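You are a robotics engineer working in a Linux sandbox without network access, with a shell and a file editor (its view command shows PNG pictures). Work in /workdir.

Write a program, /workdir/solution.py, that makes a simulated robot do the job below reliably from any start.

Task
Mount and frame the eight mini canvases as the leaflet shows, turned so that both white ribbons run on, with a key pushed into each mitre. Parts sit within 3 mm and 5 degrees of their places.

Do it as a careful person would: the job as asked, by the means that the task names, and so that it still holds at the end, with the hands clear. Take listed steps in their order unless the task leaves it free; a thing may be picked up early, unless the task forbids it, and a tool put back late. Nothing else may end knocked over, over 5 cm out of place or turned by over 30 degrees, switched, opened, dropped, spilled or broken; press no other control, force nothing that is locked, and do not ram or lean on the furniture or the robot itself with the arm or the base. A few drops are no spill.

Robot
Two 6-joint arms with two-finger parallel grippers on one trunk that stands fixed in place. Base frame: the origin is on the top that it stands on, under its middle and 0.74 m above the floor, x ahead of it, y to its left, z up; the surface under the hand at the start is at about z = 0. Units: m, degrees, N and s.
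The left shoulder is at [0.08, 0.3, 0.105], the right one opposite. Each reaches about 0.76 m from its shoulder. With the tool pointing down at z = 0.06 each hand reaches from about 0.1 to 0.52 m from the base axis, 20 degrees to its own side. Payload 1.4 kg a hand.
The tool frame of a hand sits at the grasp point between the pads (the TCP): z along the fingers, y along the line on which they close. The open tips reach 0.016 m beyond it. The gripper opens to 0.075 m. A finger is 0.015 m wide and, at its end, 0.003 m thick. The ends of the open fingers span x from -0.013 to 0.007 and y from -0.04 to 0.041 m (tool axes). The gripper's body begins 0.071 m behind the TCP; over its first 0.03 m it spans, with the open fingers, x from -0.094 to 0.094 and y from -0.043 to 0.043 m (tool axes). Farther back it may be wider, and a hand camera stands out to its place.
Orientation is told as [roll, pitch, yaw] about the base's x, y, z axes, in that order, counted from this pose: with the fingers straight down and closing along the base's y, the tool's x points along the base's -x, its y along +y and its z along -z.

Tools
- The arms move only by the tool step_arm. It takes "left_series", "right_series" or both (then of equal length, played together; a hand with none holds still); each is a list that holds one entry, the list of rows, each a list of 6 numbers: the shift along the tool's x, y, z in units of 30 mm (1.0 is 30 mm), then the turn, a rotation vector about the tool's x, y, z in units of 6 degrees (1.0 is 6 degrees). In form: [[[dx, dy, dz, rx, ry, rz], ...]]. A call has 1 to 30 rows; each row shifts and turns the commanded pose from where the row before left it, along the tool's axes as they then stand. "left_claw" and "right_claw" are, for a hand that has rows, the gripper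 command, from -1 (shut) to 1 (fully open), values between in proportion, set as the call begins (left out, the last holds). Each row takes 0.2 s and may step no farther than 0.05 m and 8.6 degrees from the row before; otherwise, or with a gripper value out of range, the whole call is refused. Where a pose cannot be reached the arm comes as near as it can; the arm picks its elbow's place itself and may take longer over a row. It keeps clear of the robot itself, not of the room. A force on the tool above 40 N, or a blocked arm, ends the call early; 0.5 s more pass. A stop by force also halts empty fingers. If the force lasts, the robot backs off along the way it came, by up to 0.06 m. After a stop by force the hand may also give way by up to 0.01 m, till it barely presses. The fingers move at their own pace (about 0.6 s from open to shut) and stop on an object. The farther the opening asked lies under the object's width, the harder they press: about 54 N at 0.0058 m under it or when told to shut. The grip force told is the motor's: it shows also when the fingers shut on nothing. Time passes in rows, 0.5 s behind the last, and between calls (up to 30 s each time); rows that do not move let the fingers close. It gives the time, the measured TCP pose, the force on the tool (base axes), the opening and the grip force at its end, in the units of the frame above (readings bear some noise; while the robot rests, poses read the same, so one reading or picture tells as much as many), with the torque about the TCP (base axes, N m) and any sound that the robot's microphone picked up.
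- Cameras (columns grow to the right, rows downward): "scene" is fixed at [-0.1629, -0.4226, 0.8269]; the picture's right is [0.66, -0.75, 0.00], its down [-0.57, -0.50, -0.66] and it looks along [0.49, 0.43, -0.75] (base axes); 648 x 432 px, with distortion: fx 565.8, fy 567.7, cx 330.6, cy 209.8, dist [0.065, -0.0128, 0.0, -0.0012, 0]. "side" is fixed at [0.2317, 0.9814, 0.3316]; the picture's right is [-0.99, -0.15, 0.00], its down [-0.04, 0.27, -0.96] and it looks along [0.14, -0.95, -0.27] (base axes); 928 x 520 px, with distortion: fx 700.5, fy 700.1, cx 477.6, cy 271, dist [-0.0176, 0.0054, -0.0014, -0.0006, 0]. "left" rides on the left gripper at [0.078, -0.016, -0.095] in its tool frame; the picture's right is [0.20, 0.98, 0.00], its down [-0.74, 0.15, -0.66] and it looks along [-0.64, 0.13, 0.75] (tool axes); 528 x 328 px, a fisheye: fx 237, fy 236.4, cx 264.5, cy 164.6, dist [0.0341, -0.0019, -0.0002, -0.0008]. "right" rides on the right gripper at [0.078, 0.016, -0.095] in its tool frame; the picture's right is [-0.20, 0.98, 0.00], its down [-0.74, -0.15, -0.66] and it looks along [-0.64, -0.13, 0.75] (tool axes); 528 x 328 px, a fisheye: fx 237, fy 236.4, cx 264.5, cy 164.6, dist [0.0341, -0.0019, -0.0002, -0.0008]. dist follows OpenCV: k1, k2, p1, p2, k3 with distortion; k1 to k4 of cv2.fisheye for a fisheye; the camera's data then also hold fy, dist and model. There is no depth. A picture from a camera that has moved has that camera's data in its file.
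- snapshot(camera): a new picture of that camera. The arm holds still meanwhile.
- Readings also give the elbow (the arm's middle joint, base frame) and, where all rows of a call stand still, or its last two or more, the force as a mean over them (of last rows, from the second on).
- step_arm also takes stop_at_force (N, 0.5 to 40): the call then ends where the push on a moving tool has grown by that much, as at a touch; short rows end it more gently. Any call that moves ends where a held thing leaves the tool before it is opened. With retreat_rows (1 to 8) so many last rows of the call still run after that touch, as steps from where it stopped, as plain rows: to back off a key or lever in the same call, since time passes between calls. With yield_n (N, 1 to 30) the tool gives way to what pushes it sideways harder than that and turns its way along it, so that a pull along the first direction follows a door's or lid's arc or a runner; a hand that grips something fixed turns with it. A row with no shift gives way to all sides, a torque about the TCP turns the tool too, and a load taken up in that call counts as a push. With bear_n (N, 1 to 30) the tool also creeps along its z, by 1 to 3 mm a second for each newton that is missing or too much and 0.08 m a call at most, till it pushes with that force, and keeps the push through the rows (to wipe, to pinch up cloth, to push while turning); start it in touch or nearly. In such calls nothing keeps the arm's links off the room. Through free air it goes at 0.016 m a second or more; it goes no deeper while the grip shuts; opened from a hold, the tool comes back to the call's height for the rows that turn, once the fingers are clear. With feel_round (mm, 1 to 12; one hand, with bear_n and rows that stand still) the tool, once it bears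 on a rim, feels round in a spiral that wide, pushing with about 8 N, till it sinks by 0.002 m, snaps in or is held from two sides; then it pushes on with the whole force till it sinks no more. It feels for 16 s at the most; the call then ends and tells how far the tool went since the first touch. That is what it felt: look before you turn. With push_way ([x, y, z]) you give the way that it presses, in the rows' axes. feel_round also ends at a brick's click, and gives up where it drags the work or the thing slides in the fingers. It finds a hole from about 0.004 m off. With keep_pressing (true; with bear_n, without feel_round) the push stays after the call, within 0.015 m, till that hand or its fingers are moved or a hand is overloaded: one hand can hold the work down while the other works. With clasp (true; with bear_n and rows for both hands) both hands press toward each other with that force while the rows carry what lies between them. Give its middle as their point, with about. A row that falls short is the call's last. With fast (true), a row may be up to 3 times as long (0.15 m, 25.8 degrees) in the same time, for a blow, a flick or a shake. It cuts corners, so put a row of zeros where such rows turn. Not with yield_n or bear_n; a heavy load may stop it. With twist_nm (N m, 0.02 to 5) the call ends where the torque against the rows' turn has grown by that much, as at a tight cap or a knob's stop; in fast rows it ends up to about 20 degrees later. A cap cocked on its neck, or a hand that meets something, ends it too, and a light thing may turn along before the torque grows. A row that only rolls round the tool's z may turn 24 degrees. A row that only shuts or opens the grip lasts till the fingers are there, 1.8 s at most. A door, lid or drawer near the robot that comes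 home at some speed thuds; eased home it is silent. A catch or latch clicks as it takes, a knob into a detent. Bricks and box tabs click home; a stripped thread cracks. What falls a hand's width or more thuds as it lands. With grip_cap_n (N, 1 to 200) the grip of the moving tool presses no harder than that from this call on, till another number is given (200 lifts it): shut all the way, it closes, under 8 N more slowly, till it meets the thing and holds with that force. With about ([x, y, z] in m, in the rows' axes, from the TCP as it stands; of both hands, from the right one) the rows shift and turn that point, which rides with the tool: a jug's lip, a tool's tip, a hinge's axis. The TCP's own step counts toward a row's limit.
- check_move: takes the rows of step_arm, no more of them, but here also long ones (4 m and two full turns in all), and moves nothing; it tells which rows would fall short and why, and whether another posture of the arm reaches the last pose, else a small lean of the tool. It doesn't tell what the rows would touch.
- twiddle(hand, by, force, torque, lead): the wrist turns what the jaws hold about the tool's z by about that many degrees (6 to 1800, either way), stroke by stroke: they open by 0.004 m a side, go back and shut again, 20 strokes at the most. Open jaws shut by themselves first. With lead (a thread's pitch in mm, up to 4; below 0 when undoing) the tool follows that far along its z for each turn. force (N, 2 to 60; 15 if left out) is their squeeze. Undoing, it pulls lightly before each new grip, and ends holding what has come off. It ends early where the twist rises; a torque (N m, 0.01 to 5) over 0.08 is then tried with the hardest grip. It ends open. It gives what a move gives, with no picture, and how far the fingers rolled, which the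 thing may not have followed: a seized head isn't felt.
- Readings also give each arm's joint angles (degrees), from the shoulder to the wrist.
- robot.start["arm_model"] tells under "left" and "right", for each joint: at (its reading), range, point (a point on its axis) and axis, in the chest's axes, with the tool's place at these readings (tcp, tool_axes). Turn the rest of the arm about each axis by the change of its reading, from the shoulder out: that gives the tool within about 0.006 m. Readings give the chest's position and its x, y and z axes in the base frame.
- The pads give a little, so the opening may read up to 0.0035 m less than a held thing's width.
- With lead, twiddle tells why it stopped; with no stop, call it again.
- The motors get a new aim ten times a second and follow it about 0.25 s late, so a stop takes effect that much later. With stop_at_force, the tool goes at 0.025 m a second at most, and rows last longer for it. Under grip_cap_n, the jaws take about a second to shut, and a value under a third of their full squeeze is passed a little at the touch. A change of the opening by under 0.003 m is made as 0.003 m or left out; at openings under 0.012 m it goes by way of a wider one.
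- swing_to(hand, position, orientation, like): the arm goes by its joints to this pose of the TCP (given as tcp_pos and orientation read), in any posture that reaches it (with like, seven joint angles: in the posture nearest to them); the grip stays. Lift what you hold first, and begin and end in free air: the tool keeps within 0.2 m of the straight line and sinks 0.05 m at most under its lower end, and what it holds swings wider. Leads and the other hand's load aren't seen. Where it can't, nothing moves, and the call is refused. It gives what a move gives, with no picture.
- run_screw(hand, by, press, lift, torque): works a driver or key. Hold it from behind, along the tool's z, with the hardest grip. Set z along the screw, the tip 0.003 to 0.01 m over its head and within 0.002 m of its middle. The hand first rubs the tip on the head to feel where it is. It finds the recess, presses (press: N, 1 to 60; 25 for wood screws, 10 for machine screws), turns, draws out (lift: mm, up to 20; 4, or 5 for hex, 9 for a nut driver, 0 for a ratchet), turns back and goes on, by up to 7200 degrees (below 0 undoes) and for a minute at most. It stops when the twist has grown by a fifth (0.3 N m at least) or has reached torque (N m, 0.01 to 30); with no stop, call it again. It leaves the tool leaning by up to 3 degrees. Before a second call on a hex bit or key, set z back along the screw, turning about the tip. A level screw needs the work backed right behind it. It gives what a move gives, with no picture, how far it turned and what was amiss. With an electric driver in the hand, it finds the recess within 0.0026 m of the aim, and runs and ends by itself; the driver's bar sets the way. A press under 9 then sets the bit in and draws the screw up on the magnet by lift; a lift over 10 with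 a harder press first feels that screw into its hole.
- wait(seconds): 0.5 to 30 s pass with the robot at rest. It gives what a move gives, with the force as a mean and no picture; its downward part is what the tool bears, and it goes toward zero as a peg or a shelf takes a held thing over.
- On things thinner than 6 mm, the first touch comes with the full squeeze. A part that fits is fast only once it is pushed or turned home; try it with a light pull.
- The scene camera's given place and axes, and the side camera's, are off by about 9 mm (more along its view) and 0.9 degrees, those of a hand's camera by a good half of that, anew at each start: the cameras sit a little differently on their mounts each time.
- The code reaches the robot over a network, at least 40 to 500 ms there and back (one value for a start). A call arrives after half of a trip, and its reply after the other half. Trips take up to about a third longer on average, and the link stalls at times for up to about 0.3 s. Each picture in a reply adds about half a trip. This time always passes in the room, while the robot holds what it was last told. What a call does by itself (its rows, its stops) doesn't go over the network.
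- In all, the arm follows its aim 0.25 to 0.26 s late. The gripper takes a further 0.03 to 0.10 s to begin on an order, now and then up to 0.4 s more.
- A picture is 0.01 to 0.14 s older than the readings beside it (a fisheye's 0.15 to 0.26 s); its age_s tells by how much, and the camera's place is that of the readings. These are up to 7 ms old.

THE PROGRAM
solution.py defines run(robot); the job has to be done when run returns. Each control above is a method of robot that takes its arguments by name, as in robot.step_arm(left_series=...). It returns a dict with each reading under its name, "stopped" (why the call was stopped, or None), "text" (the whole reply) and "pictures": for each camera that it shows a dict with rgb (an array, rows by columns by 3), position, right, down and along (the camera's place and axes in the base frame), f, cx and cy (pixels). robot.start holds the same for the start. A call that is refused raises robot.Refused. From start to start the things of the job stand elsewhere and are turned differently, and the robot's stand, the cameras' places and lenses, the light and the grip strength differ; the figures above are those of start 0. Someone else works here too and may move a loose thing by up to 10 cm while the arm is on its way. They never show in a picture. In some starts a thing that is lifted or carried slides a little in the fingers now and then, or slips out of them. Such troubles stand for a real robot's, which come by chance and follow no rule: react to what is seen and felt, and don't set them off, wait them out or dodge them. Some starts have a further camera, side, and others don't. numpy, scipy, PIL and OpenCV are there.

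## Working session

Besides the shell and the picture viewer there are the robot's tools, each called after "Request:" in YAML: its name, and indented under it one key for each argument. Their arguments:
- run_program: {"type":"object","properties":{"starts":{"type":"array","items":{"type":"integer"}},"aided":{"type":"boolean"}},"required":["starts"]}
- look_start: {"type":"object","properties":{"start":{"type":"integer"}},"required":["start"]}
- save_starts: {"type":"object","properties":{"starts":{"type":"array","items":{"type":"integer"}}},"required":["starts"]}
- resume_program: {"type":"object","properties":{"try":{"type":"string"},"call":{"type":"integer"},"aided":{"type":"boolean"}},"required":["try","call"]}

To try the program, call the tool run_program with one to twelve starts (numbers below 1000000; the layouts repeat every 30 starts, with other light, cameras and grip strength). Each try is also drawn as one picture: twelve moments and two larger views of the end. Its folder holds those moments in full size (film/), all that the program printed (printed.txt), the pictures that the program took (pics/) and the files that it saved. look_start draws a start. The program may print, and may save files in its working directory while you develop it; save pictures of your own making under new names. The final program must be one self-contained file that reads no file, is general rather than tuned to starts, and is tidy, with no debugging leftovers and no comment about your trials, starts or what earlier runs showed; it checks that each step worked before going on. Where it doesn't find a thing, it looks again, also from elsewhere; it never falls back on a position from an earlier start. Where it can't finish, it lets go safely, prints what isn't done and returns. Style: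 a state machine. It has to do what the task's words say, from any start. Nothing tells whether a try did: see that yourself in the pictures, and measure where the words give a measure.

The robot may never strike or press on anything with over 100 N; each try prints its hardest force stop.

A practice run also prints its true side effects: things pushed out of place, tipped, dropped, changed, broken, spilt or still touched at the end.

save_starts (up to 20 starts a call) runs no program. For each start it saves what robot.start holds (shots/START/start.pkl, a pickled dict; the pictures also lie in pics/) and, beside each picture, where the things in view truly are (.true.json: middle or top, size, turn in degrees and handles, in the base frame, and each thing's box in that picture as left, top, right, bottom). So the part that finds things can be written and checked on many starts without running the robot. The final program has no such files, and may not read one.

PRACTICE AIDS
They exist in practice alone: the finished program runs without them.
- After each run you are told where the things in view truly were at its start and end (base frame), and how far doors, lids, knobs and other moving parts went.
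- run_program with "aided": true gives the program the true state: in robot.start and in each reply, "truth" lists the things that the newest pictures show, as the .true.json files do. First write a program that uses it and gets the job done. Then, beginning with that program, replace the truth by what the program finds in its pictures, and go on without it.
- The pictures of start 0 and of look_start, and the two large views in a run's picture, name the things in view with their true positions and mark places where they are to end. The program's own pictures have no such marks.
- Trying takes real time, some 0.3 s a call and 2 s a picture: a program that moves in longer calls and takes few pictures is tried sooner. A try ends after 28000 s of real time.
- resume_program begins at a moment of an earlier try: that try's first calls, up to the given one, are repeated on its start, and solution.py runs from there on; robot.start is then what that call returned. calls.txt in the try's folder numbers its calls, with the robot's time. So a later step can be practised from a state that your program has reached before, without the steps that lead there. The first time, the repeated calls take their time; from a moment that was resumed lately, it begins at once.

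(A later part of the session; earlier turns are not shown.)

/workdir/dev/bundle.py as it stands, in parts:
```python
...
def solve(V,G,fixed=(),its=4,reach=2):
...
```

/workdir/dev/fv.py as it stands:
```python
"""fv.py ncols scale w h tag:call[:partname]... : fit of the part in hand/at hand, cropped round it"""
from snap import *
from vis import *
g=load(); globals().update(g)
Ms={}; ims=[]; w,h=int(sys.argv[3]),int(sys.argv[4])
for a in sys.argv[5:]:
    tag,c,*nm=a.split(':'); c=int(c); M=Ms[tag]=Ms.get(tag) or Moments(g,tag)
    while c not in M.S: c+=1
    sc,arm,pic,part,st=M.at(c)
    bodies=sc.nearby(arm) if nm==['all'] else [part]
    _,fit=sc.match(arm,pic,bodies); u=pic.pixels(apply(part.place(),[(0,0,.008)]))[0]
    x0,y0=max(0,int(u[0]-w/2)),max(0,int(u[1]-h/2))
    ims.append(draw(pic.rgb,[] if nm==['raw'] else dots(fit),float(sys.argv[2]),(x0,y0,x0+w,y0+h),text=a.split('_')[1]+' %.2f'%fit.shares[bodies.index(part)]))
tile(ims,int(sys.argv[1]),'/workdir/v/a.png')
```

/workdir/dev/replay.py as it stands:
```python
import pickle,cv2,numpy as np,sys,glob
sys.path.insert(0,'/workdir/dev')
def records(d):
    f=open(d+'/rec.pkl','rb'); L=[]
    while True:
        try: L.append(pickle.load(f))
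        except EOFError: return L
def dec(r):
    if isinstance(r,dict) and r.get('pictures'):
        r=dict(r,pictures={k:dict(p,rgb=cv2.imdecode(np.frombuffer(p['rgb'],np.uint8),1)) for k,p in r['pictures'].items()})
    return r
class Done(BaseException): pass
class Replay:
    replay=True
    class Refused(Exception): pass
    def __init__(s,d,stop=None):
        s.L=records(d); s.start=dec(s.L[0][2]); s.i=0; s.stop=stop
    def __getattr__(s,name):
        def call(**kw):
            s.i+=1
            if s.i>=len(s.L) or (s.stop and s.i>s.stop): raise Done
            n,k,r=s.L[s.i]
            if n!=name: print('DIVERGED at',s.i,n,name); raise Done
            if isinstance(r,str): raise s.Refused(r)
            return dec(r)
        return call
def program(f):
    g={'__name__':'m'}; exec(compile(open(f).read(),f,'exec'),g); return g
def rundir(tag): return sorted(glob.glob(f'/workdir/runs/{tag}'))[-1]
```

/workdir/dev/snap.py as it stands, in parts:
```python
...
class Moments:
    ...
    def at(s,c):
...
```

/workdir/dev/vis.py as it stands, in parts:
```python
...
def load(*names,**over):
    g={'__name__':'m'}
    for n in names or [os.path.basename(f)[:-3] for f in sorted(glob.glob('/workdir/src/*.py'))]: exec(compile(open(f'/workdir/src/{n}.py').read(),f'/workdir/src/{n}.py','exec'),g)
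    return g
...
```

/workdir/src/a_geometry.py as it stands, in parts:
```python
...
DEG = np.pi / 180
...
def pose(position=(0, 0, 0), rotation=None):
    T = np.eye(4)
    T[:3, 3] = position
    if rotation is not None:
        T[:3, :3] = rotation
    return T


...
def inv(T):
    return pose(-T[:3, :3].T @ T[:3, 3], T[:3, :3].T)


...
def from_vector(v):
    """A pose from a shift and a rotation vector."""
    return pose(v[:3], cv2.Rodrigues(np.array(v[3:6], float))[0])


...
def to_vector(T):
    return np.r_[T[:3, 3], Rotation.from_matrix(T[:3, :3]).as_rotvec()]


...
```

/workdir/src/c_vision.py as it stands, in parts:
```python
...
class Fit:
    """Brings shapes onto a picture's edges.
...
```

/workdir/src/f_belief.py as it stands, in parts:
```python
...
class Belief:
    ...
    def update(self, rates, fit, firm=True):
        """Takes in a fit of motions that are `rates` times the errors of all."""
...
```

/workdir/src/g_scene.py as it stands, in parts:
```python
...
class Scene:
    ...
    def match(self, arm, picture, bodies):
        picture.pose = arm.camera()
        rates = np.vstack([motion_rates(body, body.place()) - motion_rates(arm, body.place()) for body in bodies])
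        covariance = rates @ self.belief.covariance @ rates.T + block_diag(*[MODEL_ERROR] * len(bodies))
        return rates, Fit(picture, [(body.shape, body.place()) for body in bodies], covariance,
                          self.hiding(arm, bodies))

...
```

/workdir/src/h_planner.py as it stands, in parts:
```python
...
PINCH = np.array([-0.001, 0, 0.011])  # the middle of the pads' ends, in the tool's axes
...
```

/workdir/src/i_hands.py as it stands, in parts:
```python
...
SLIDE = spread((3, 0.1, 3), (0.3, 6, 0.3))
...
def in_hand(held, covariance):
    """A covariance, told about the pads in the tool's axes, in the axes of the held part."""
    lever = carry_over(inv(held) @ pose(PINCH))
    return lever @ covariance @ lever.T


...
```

View /workdir/v/a.png

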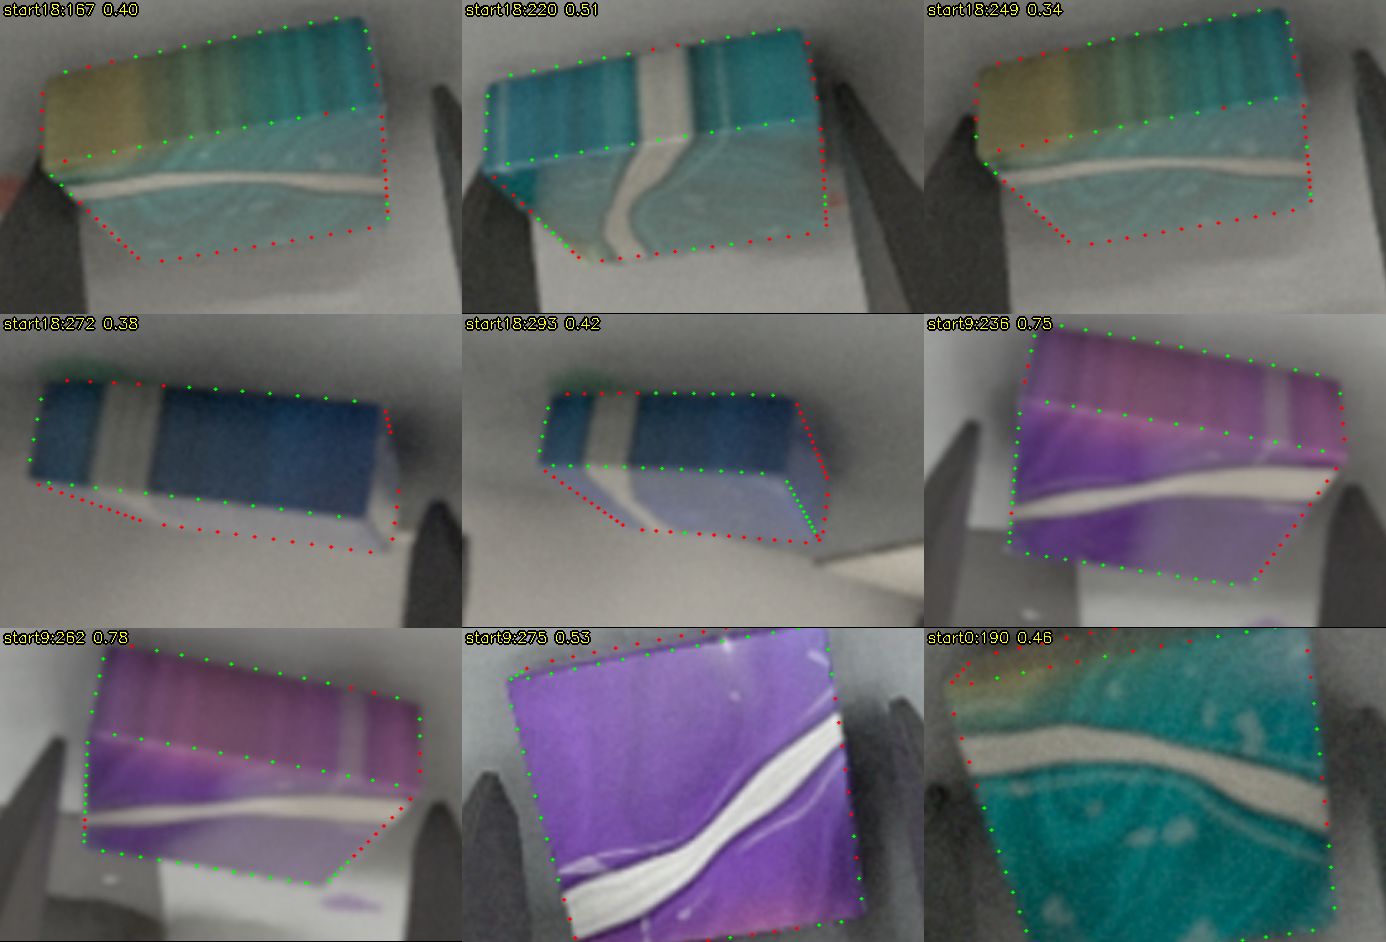

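```bash
cd /workdir && export OMP_NUM_THREADS=1 OPENBLAS_NUM_THREADS=1; grep -h "key\|aim ->\|press ->\|release ->" runs/016_start0/out.txt | awk -F'[][ ]' '$2>440' | grep -v "found\|search" | cut -c1-140 | head -40; python dev/fv.py 3 4 115 85 016_start0:{489,495,497,499,507,509,553,555,624}:all
```

```text
[443 741s] aim -> press [ 0.23  0.54 11.66  1.00 -1.54 -0.15] m0 n3 [-1.   0.  -0.2] 
[445 744s] press -> release [-0.61  0.09  0.33 -0.17  0.16 -0.19] m0 n0 [ 1.3 -2.9  2.7] 
[448 748s] release -> choose [-0.38  0.09  0.40 -0.13 -0.24 -0.09] m0 n0 [ 0.2 -1.6 -1.9] 
[452 755s] choose -> approach key (0.339 0.359 -0.000 y112 t0) left cost 0.01 pitch 0 seat (0.239 0.220 0.028 y45 t0) sb0 
[462 774s] bring -> aim key (0.241 0.219 0.068 y45 t1) left cost 0.00 pitch 0 seat (0.239 0.220 0.028 y45 t0) sb0 
[469 782s] aim -> press [-0.22  0.93  7.39 -0.11  0.28 -0.28] m0 n1 [-0.5  0.2  0.3] 
[471 784s] press -> release [-0.36  0.24  0.08 -0.19 -0.22  0.11] m0 n0 [0.4 0.1 5. ] 
[474 788s] release -> choose [ 0.10  0.34  0.04 -0.23 -0.25  0.05] m0 n0 [ 0.4 -0.5 -3.1] 
[474 788s] choose -> approach key (0.313 -0.219 -0.000 y162 t0) right cost 0.01 pitch 0 seat (0.238 -0.069 0.028 y135 t0) sb0 
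[484 806s] bring -> aim key (0.240 -0.068 0.068 y135 t0) right cost 0.01 pitch 1 seat (0.238 -0.069 0.028 y135 t0) sb0 
[489 811s]    MOVED key held [   1.24    0.02   25.89 -123.90 -123.91    6.92]
[497 820s] aim -> press [ 0.33  0.60  9.57  9.51 -0.09  0.21] m0 n4 [-1.7 -2.   5.2] 
[500 826s] press -> aim [ 0.17  0.87 18.43 -0.19 -0.34 -0.02] m1 n0 [-0.2 -0.8 -1.9] 
[509 836s] aim -> press [ 0.04 -0.05  9.35  0.80  0.02  0.46] m1 n2 [-2.4 -1.8  6.8] 
[512 840s] press -> aim [ 0.40 -1.14 18.98 -0.75 -0.33  0.18] m2 n0 [-0.5 -0.7 -2.3] 
[521 849s] aim -> press [ 0.65 -0.04  9.60  0.76  0.02  0.41] m2 n2 [-1.2 -1.8  5.7] 
[524 853s] press -> aim [ 1.47 -0.33 18.43 -0.21 -0.22  0.49] m3 n0 [ 0.   0.7 -1.4] 
[535 864s] aim -> press [-0.47  0.80  9.55  0.41  0.16 -0.13] m3 n3 [-2.4 -2.5  4.5] 
[538 869s] press -> aim [-0.37  0.25 17.11  0.30  0.18 -0.11] m4 n0 [ 0.1  0.  -2.6] 
[555 886s] aim -> press [-0.12 -0.08  9.62  1.11 -0.00 -0.69] m4 n6 [-1.9 -3.1  6.3] 
[559 891s] press -> bring [-0.33  0.05 44.93 -0.05 -0.33 -0.46] m5 n0 [-0.5 -0.8 -2.2] 
[561 895s] bring -> set_down key (0.306 -0.334 0.040 y148 t0) right cost 0.88 pitch 11 STAGE (0.306 -0.334 0.000 y148 t0) sb2 
[565 901s] choose -> approach key (0.386 -0.239 -0.000 y-101 t0) right cost 0.02 pitch 0 seat (0.238 -0.069 0.028 y-45 t0) sb0 
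[574 915s] bring -> aim key (0.240 -0.068 0.070 y-45 t0) right cost 0.01 pitch 1 seat (0.238 -0.069 0.028 y-45 t0) sb0 
[585 927s] aim -> press [-0.07 -0.26  7.56 -0.36  0.15 -0.20] m0 n3 [-0.5 -0.9  2.1] 
[587 930s] press -> release [-0.05  0.14 -1.30 -0.12  0.14 -0.17] m0 n0 [ 1.3 -0.1  5.6] 
[590 933s] release -> choose [ 0.02  0.10 -1.40 -0.08  0.07 -0.06] m0 n0 [ 0.6 -0.1 -2.2] 
[590 933s] choose -> approach key (0.306 -0.331 -0.000 y148 t0) right cost 0.36 pitch 0 seat (0.397 -0.069 0.028 y45 t0) sb2 
[601 958s] bring -> aim key (0.398 -0.070 0.069 y44 t0) right cost 0.27 pitch 1 seat (0.397 -0.069 0.028 y45 t0) sb2 
[612 969s] aim -> press [-0.14 -0.24  8.57  0.37  0.61  0.55] m0 n3 [-2.1 -1.5  4.5] 
[615 974s] press -> aim [ 0.26 -0.98 18.47 -0.00 -0.89 -0.21] m1 n0 [ 0.2  0.6 -2.1] 
[624 983s] aim -> press [-0.56  0.20  7.96  0.07  0.61  0.92] m1 n2 [-0.2  1.3  1.8] 
[626 985s] press -> release [-0.92  0.17  0.29  0.07  0.17 -0.07] m1 n0 [1.5 1.7 3.8] 
[629 989s] release -> choose [-0.90 -0.40 -0.00  0.16 -0.04  0.11] m1 n0 [-0.7 -0.5 -3.7] 
[629 989s] choose -> approach key (0.134 0.240 -0.000 y-106 t0) left cost 1.47 pitch 10 STAGE (0.252 0.376 0.000 y-76 t0) sb0 
[642 1013s] bring -> set_down key (0.252 0.378 0.041 y-76 t0) left cost 0.81 pitch 10 STAGE (0.252 0.376 0.000 y-76 t0) sb0 
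[646 1019s] choose -> approach key (0.250 0.377 0.000 y-75 t0) left cost 0.01 pitch 0 seat (0.398 0.219 0.028 y-45 t0) sb0 
[655 1032s] bring -> aim key (0.400 0.218 0.068 y-46 t1) left cost 0.01 pitch 0 seat (0.398 0.219 0.028 y-45 t0) sb0 
[660 1037s]    MOVED key held [  -0.05   -0.00   28.17  124.72 -124.39   -5.53]
[670 1046s]    MOVED key held [   1.90   -0.12   29.81  119.87 -119.46  -14.85]
```

View /workdir/v/a.png

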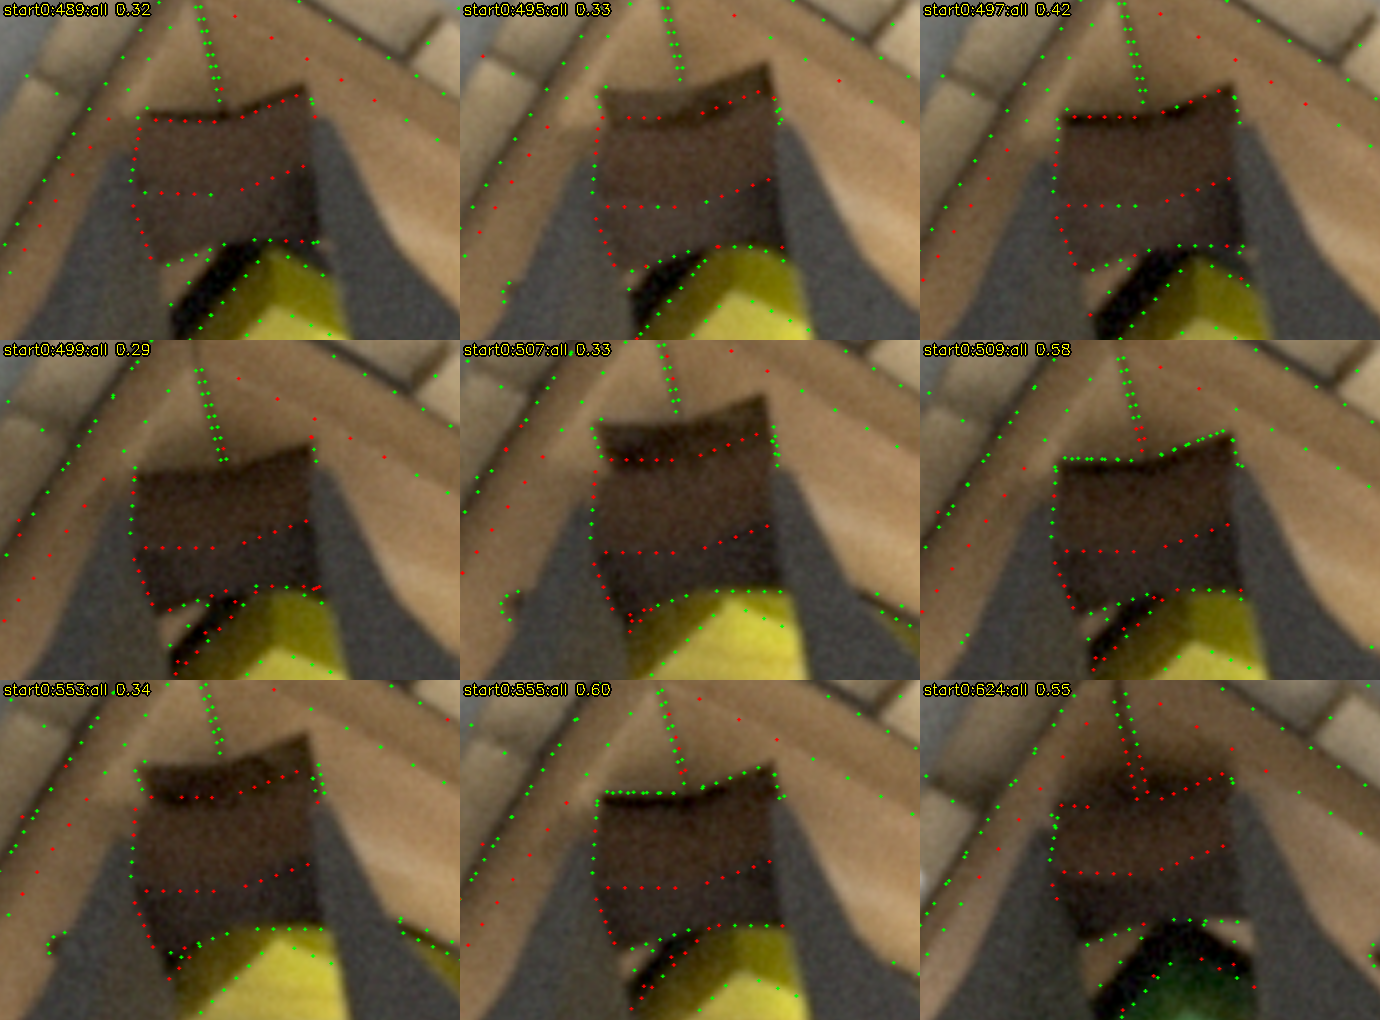

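```bash
cd /workdir && export OMP_NUM_THREADS=1 OPENBLAS_NUM_THREADS=1; cat > dev/held.py <<'E'
from snap import *
from vis import *
import collections
g=load(); globals().update(g); S=collections.defaultdict(list)
for tag in sys.argv[1:]:
    M=Moments(g,tag)
    for c,st in M.S.items():
        if st['stack'][0]!='look': continue
        sc,arm,pic,part,_=M.at(c)
        if not arm.load: continue
        _,t=sc.match(arm,pic,[part]); l=Fit(pic,t.bodies,t.covariance+in_hand(part.pose,SLIDE),t.others)
        doubt = t.covariance + np.linalg.solve(l.covariance @ l.information + np.eye(6), l.covariance); su=l.motion@np.linalg.solve(doubt,l.motion)
        S[part.kind,st['stack'][1]].append(t.shares[0])
        d=to_vector(pose(-PINCH)@part.pose@from_vector(l.motion)@inv(part.pose)@pose(PINCH))
        if su>25 and l.shares[0]>t.shares[0]-.02 and l.shares[0]>.45: print(tag[4:],c,st['stack'][1],part.name,'tight %.2f loose %.2f n%d su %.0f'%(t.shares[0],l.shares[0],l.counts[0],su),'dx %.1f dz %.1f ry %.1f'%(d[0]*1e3,d[2]*1e3,d[4]/DEG))
for k,v in sorted(S.items()): print(k,len(v),np.percentile(v,[0,10,50,90]).round(2))
E
time (python dev/held.py 016_start0 016_start18 016_start29 > /tmp/a & python dev/held.py 016_start5 016_start13 016_start9; wait; cat /tmp/a)
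```

```text
start5 112 aim red canvas tight 0.78 loose 0.86 n56 su 26 dx 0.6 dz -1.2 ry -0.5
start5 127 bring orange canvas tight 0.60 loose 0.86 n56 su 41 dx 0.8 dz -1.0 ry -1.8
start5 157 bring purple canvas tight 0.54 loose 0.81 n55 su 57 dx 0.4 dz 1.1 ry -0.3
start5 232 bring green canvas tight 0.15 loose 0.80 n51 su 66 dx 11.4 dz 4.3 ry 1.8
start5 383 aim key tight 0.42 loose 0.50 n24 su 217 dx -0.2 dz 2.5 ry 10.2
start5 406 aim key tight 0.57 loose 0.59 n27 su 63 dx -0.3 dz 1.5 ry 4.8
start5 408 aim key tight 0.37 loose 0.60 n28 su 48 dx -0.7 dz 1.3 ry 7.5
start5 412 aim key tight 0.33 loose 0.48 n21 su 69 dx 0.7 dz -2.3 ry -8.7
start5 414 aim key tight 0.48 loose 0.67 n31 su 75 dx 1.0 dz -3.0 ry -6.1
start13 118 bring yellow canvas tight 0.16 loose 0.75 n51 su 664 dx 0.6 dz 5.3 ry -0.5
start9 58 bring red canvas tight 0.28 loose 0.97 n66 su 349 dx 0.4 dz 3.2 ry -1.0
start9 278 lift purple canvas tight 0.72 loose 0.77 n46 su 26 dx -1.5 dz 2.4 ry -3.4
start9 280 bring purple canvas tight 0.69 loose 0.70 n45 su 52 dx -1.7 dz 2.2 ry -3.9
start9 383 aim long bar tight 0.56 loose 0.88 n111 su 69 dx 0.3 dz -0.3 ry 0.8
start9 385 press long bar tight 0.51 loose 0.86 n108 su 73 dx 0.1 dz -0.4 ry 1.0
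start9 393 aim long bar tight 0.17 loose 0.94 n119 su 421 dx 0.0 dz -0.2 ry -1.7
start9 395 press long bar tight 0.23 loose 0.94 n118 su 388 dx -0.1 dz 0.1 ry -1.9
start9 397 press long bar tight 0.12 loose 0.81 n87 su 569 dx -0.2 dz 0.3 ry -2.6
start9 399 press long bar tight 0.77 loose 0.77 n88 su 48 dx -0.8 dz -0.1 ry 0.4
start9 432 aim long bar tight 0.29 loose 0.79 n91 su 87 dx -0.0 dz 0.0 ry 0.9
start9 434 press long bar tight 0.06 loose 0.84 n92 su 1452 dx -0.1 dz -0.0 ry 4.1
start9 438 press long bar tight 0.71 loose 0.73 n72 su 31 dx 0.6 dz -1.7 ry 1.0
start9 482 aim key tight 0.57 loose 0.59 n26 su 131 dx -0.3 dz 1.7 ry 7.1
start9 484 aim key tight 0.36 loose 0.55 n26 su 30 dx 2.2 dz -3.5 ry -6.3
start9 488 aim key tight 0.36 loose 0.49 n22 su 52 dx -1.1 dz 2.2 ry 7.2
start9 490 aim key tight 0.45 loose 0.67 n29 su 38 dx 1.0 dz -2.2 ry -7.8
start9 526 aim key tight 0.42 loose 0.50 n22 su 310 dx 0.3 dz 2.3 ry 14.2
('canvas', 'aim') 81 [0.52 0.62 0.84 0.96]
('canvas', 'bring') 33 [0.15 0.55 0.74 0.88]
('canvas', 'lift') 29 [0.11 0.57 0.78 0.9 ]
('canvas', 'press') 24 [0.75 0.77 0.93 0.97]
('key', 'aim') 50 [0.3  0.37 0.58 0.78]
('key', 'bring') 7 [0.63 0.66 0.7  0.84]
('key', 'lift') 7 [0.64 0.67 0.72 0.74]
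('key', 'press') 15 [0.42 0.46 0.79 0.97]
('long bar', 'aim') 26 [0.18 0.64 0.78 0.88]
('long bar', 'bring') 5 [0.72 0.74 0.76 0.87]
('long bar', 'lift') 6 [0.6  0.64 0.69 0.82]
('long bar', 'press') 10 [0.   0.05 0.61 0.81]
('short bar', 'aim') 24 [0.6  0.66 0.83 0.88]
('short bar', 'bring') 6 [0.74 0.76 0.81 0.85]
('short bar', 'lift') 6 [0.57 0.6  0.71 0.8 ]
('short bar', 'press') 7 [0.68 0.73 0.82 0.88]
start0 443 aim long bar tight 0.67 loose 0.68 n46 su 52 dx 0.9 dz -0.5 ry 3.1
start0 487 aim key tight 0.23 loose 0.52 n23 su 101 dx 0.8 dz -0.7 ry 7.6
start0 489 aim key tight 0.32 loose 0.55 n26 su 86 dx 0.8 dz -0.8 ry 7.4
start0 660 aim key tight 0.58 loose 0.57 n25 su 109 dx -0.3 dz 1.6 ry 6.0
start0 668 aim key tight 0.34 loose 0.54 n25 su 116 dx -1.0 dz 2.3 ry 9.8
start0 670 aim key tight 0.33 loose 0.57 n26 su 81 dx -0.7 dz 1.7 ry 7.7
start0 672 aim key tight 0.39 loose 0.59 n24 su 90 dx 2.4 dz -4.0 ry -14.9
('canvas', 'aim') 69 [0.54 0.74 0.87 0.94]
('canvas', 'bring') 25 [0.53 0.62 0.76 0.89]
('canvas', 'lift') 28 [0.41 0.62 0.78 0.9 ]
('canvas', 'press') 21 [0.75 0.79 0.88 0.97]
('key', 'aim') 55 [0.21 0.26 0.33 0.57]
('key', 'bring') 7 [0.33 0.43 0.57 0.79]
('key', 'lift') 6 [0.61 0.63 0.69 0.8 ]
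('key', 'press') 10 [0.27 0.29 0.45 0.65]
('long bar', 'aim') 9 [0.67 0.74 0.79 0.9 ]
('long bar', 'bring') 3 [0.75 0.76 0.81 0.85]
('long bar', 'lift') 3 [0.71 0.72 0.79 0.83]
('long bar', 'press') 2 [0.71 0.73 0.81 0.88]
('short bar', 'aim') 6 [0.83 0.84 0.85 0.89]
('short bar', 'bring') 3 [0.69 0.71 0.79 0.84]
('short bar', 'lift') 3 [0.6  0.61 0.65 0.8 ]
('short bar', 'press') 2 [0.83 0.83 0.85 0.87]
real	0m19.598s
user	0m32.468s
sys	0m0.602s
```

```bash
cd /workdir && export OMP_NUM_THREADS=1 OPENBLAS_NUM_THREADS=1; awk -F'[][ ]' '$2>372' runs/016_start9/out.txt | grep "aim ->\|press ->\|release ->\|bring ->\|MOVED" | cut -c1-110; python dev/fv.py 3 4 115 85 016_start9:{545,547,553,555,557,565,567,575,600}:all
```

```text
[383 743s] aim -> press [ 0.74 -0.64 17.51 -0.31 -1.28  0.02] m0 n3 [-3.1 -2.   3.4] 
[386 749s] press -> aim [ 0.66 -0.88 28.92  0.68 -1.55  0.03] m1 n0 [-0.5 -0.5 -2.7] 
[393 758s] aim -> press [-0.12 -0.42 17.44 -0.53  0.97 -0.00] m1 n1 [-1.5 -1.4  3.9] 
[399 766s] press -> release [ 0.47  0.49  0.26  0.79 -0.08  0.06] m1 n0 [-0.2  0.2 12.8] 
[402 771s] release -> choose [ 0.24  0.48  0.35  0.78 -0.16  0.07] m1 n0 [-0.5 -0.8 -2.4] 
[417 797s] bring -> aim long bar (0.237 -0.029 0.052 y89 t1) right cost 0.07 pitch 28 seat (0.237 -0.026 0.014
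[432 817s] aim -> press [-0.90  0.41 16.96  0.26  1.33  0.00] m0 n5 [-2.9 -1.5  5.8] 
[434 820s]    MOVED long bar held [ -12.90    0.24   38.25   -0.36 -146.78    0.03]
[438 827s] press -> release [ 0.31  0.22 -0.19  0.10  0.01 -0.05] m0 n0 [-3.3 -3.4 12.5] 
[441 832s] release -> choose [-0.51  0.53  0.48  0.53  0.38 -0.17] m0 n0 [-0.4 -0.2 -2.5] 
[456 862s] bring -> aim key (0.240 -0.169 0.068 y-45 t0) right cost 0.00 pitch 0 seat (0.240 -0.170 0.028 y-45
[465 875s] aim -> press [-0.56 -1.28  5.97 -0.49  0.07  0.20] m0 n2 [-0.9 -0.2  0.5] 
[467 878s] press -> release [-0.56 -1.02  0.32 -0.17  0.03  0.13] m0 n0 [-0.5  0.5  5.2] 
[470 882s] release -> choose [-0.50 -0.85  0.50 -0.21  0.05  0.25] m0 n0 [ 0.1  0.2 -2.2] 
[479 899s] bring -> aim key (0.399 -0.172 0.069 y-135 t0) right cost 0.02 pitch 0 seat (0.398 -0.171 0.028 y-1
[482 904s]    MOVED key held [  -0.39    0.12   27.51  123.93 -124.09   -6.75]
[490 914s]    MOVED key held [  -1.57    0.22   25.24 -126.59  126.74   -1.63]
[498 924s] aim -> press [ 0.40 -0.76  5.64  1.57 -0.88 -0.91] m0 n7 [-2.  -0.3  1.2] 
[506 935s] press -> release [-0.27 -0.82  2.09 -0.30  0.50  0.01] m0 n0 [ 1.4  0.4 12.9] 
[509 939s] release -> choose [-0.55 -0.82  1.92 -0.38  0.20  0.18] m0 n0 [ 1.1 -0.3 -2.5] 
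[521 964s] bring -> aim key (0.242 0.119 0.069 y-134 t0) left cost 0.00 pitch 1 seat (0.240 0.118 0.028 y-135 
[530 976s] aim -> press [-0.36 -0.54  6.48 -0.91  0.03 -0.16] m0 n2 [-0.8  0.4  0.7] 
[534 982s] press -> release [-0.31  0.26  1.50  0.65 -0.00 -0.04] m0 n0 [ 0.2 -0.9 10.1] 
[537 986s] release -> choose [-0.24 -0.41  1.04  0.85  0.04 -0.11] m0 n0 [ 0.3  0.  -1.5] 
[548 1006s] bring -> aim key (0.397 0.119 0.066 y135 t0) left cost 0.20 pitch 28 seat (0.399 0.118 0.028 y135 
[557 1017s] aim -> press [ 0.14  0.40  9.35  1.72 -0.26 -0.55] m0 n2 [-1.8  0.2  4.7] 
[560 1022s] press -> aim [-0.38 -1.40 18.59 -0.36 -0.29 -0.67] m1 n0 [-0.4 -0.5 -2.7] 
[567 1031s] aim -> press [ 0.21 -0.18  9.35 -0.20 -0.06 -0.10] m1 n1 [-2.1  2.   4.5] 
[570 1036s] press -> aim [-1.12 -0.83 18.07 -0.35 -0.08 -0.19] m2 n0 [ 0.6 -0.5 -1.4] 
[577 1044s] aim -> press [ 0.69 -0.14  9.32 -0.12 -0.30 -0.71] m2 n1 [-2.4  1.7  3.2] 
[580 1049s] press -> aim [-2.36 -1.05 20.43 -0.30  0.11 -0.56] m3 n0 [ 2.1 -1.8 -1.2] 
[591 1062s] aim -> press [-0.22  0.76  9.39  0.31  0.14  0.82] m3 n3 [-3.4  2.   3.6] 
[594 1067s] press -> aim [-1.16  0.54 18.06 -0.67 -0.54 -0.65] m4 n0 [-0.2 -0.6 -3. ] 
[601 1075s] aim -> press [ 0.38 -0.65  7.47 -0.04 -0.60 -0.42] m4 n1 [-0.1  1.1  1.8] 
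[603 1078s] press -> release [-0.08 -1.03  0.08 -0.38  0.01  0.03] m4 n0 [0.6 0.2 4.6] 
[606 1083s] release -> choose [-0.28 -0.61 -0.57 -0.49 -0.04  0.07] m4 n0 [-0.2  0.3 -2.4] 
```

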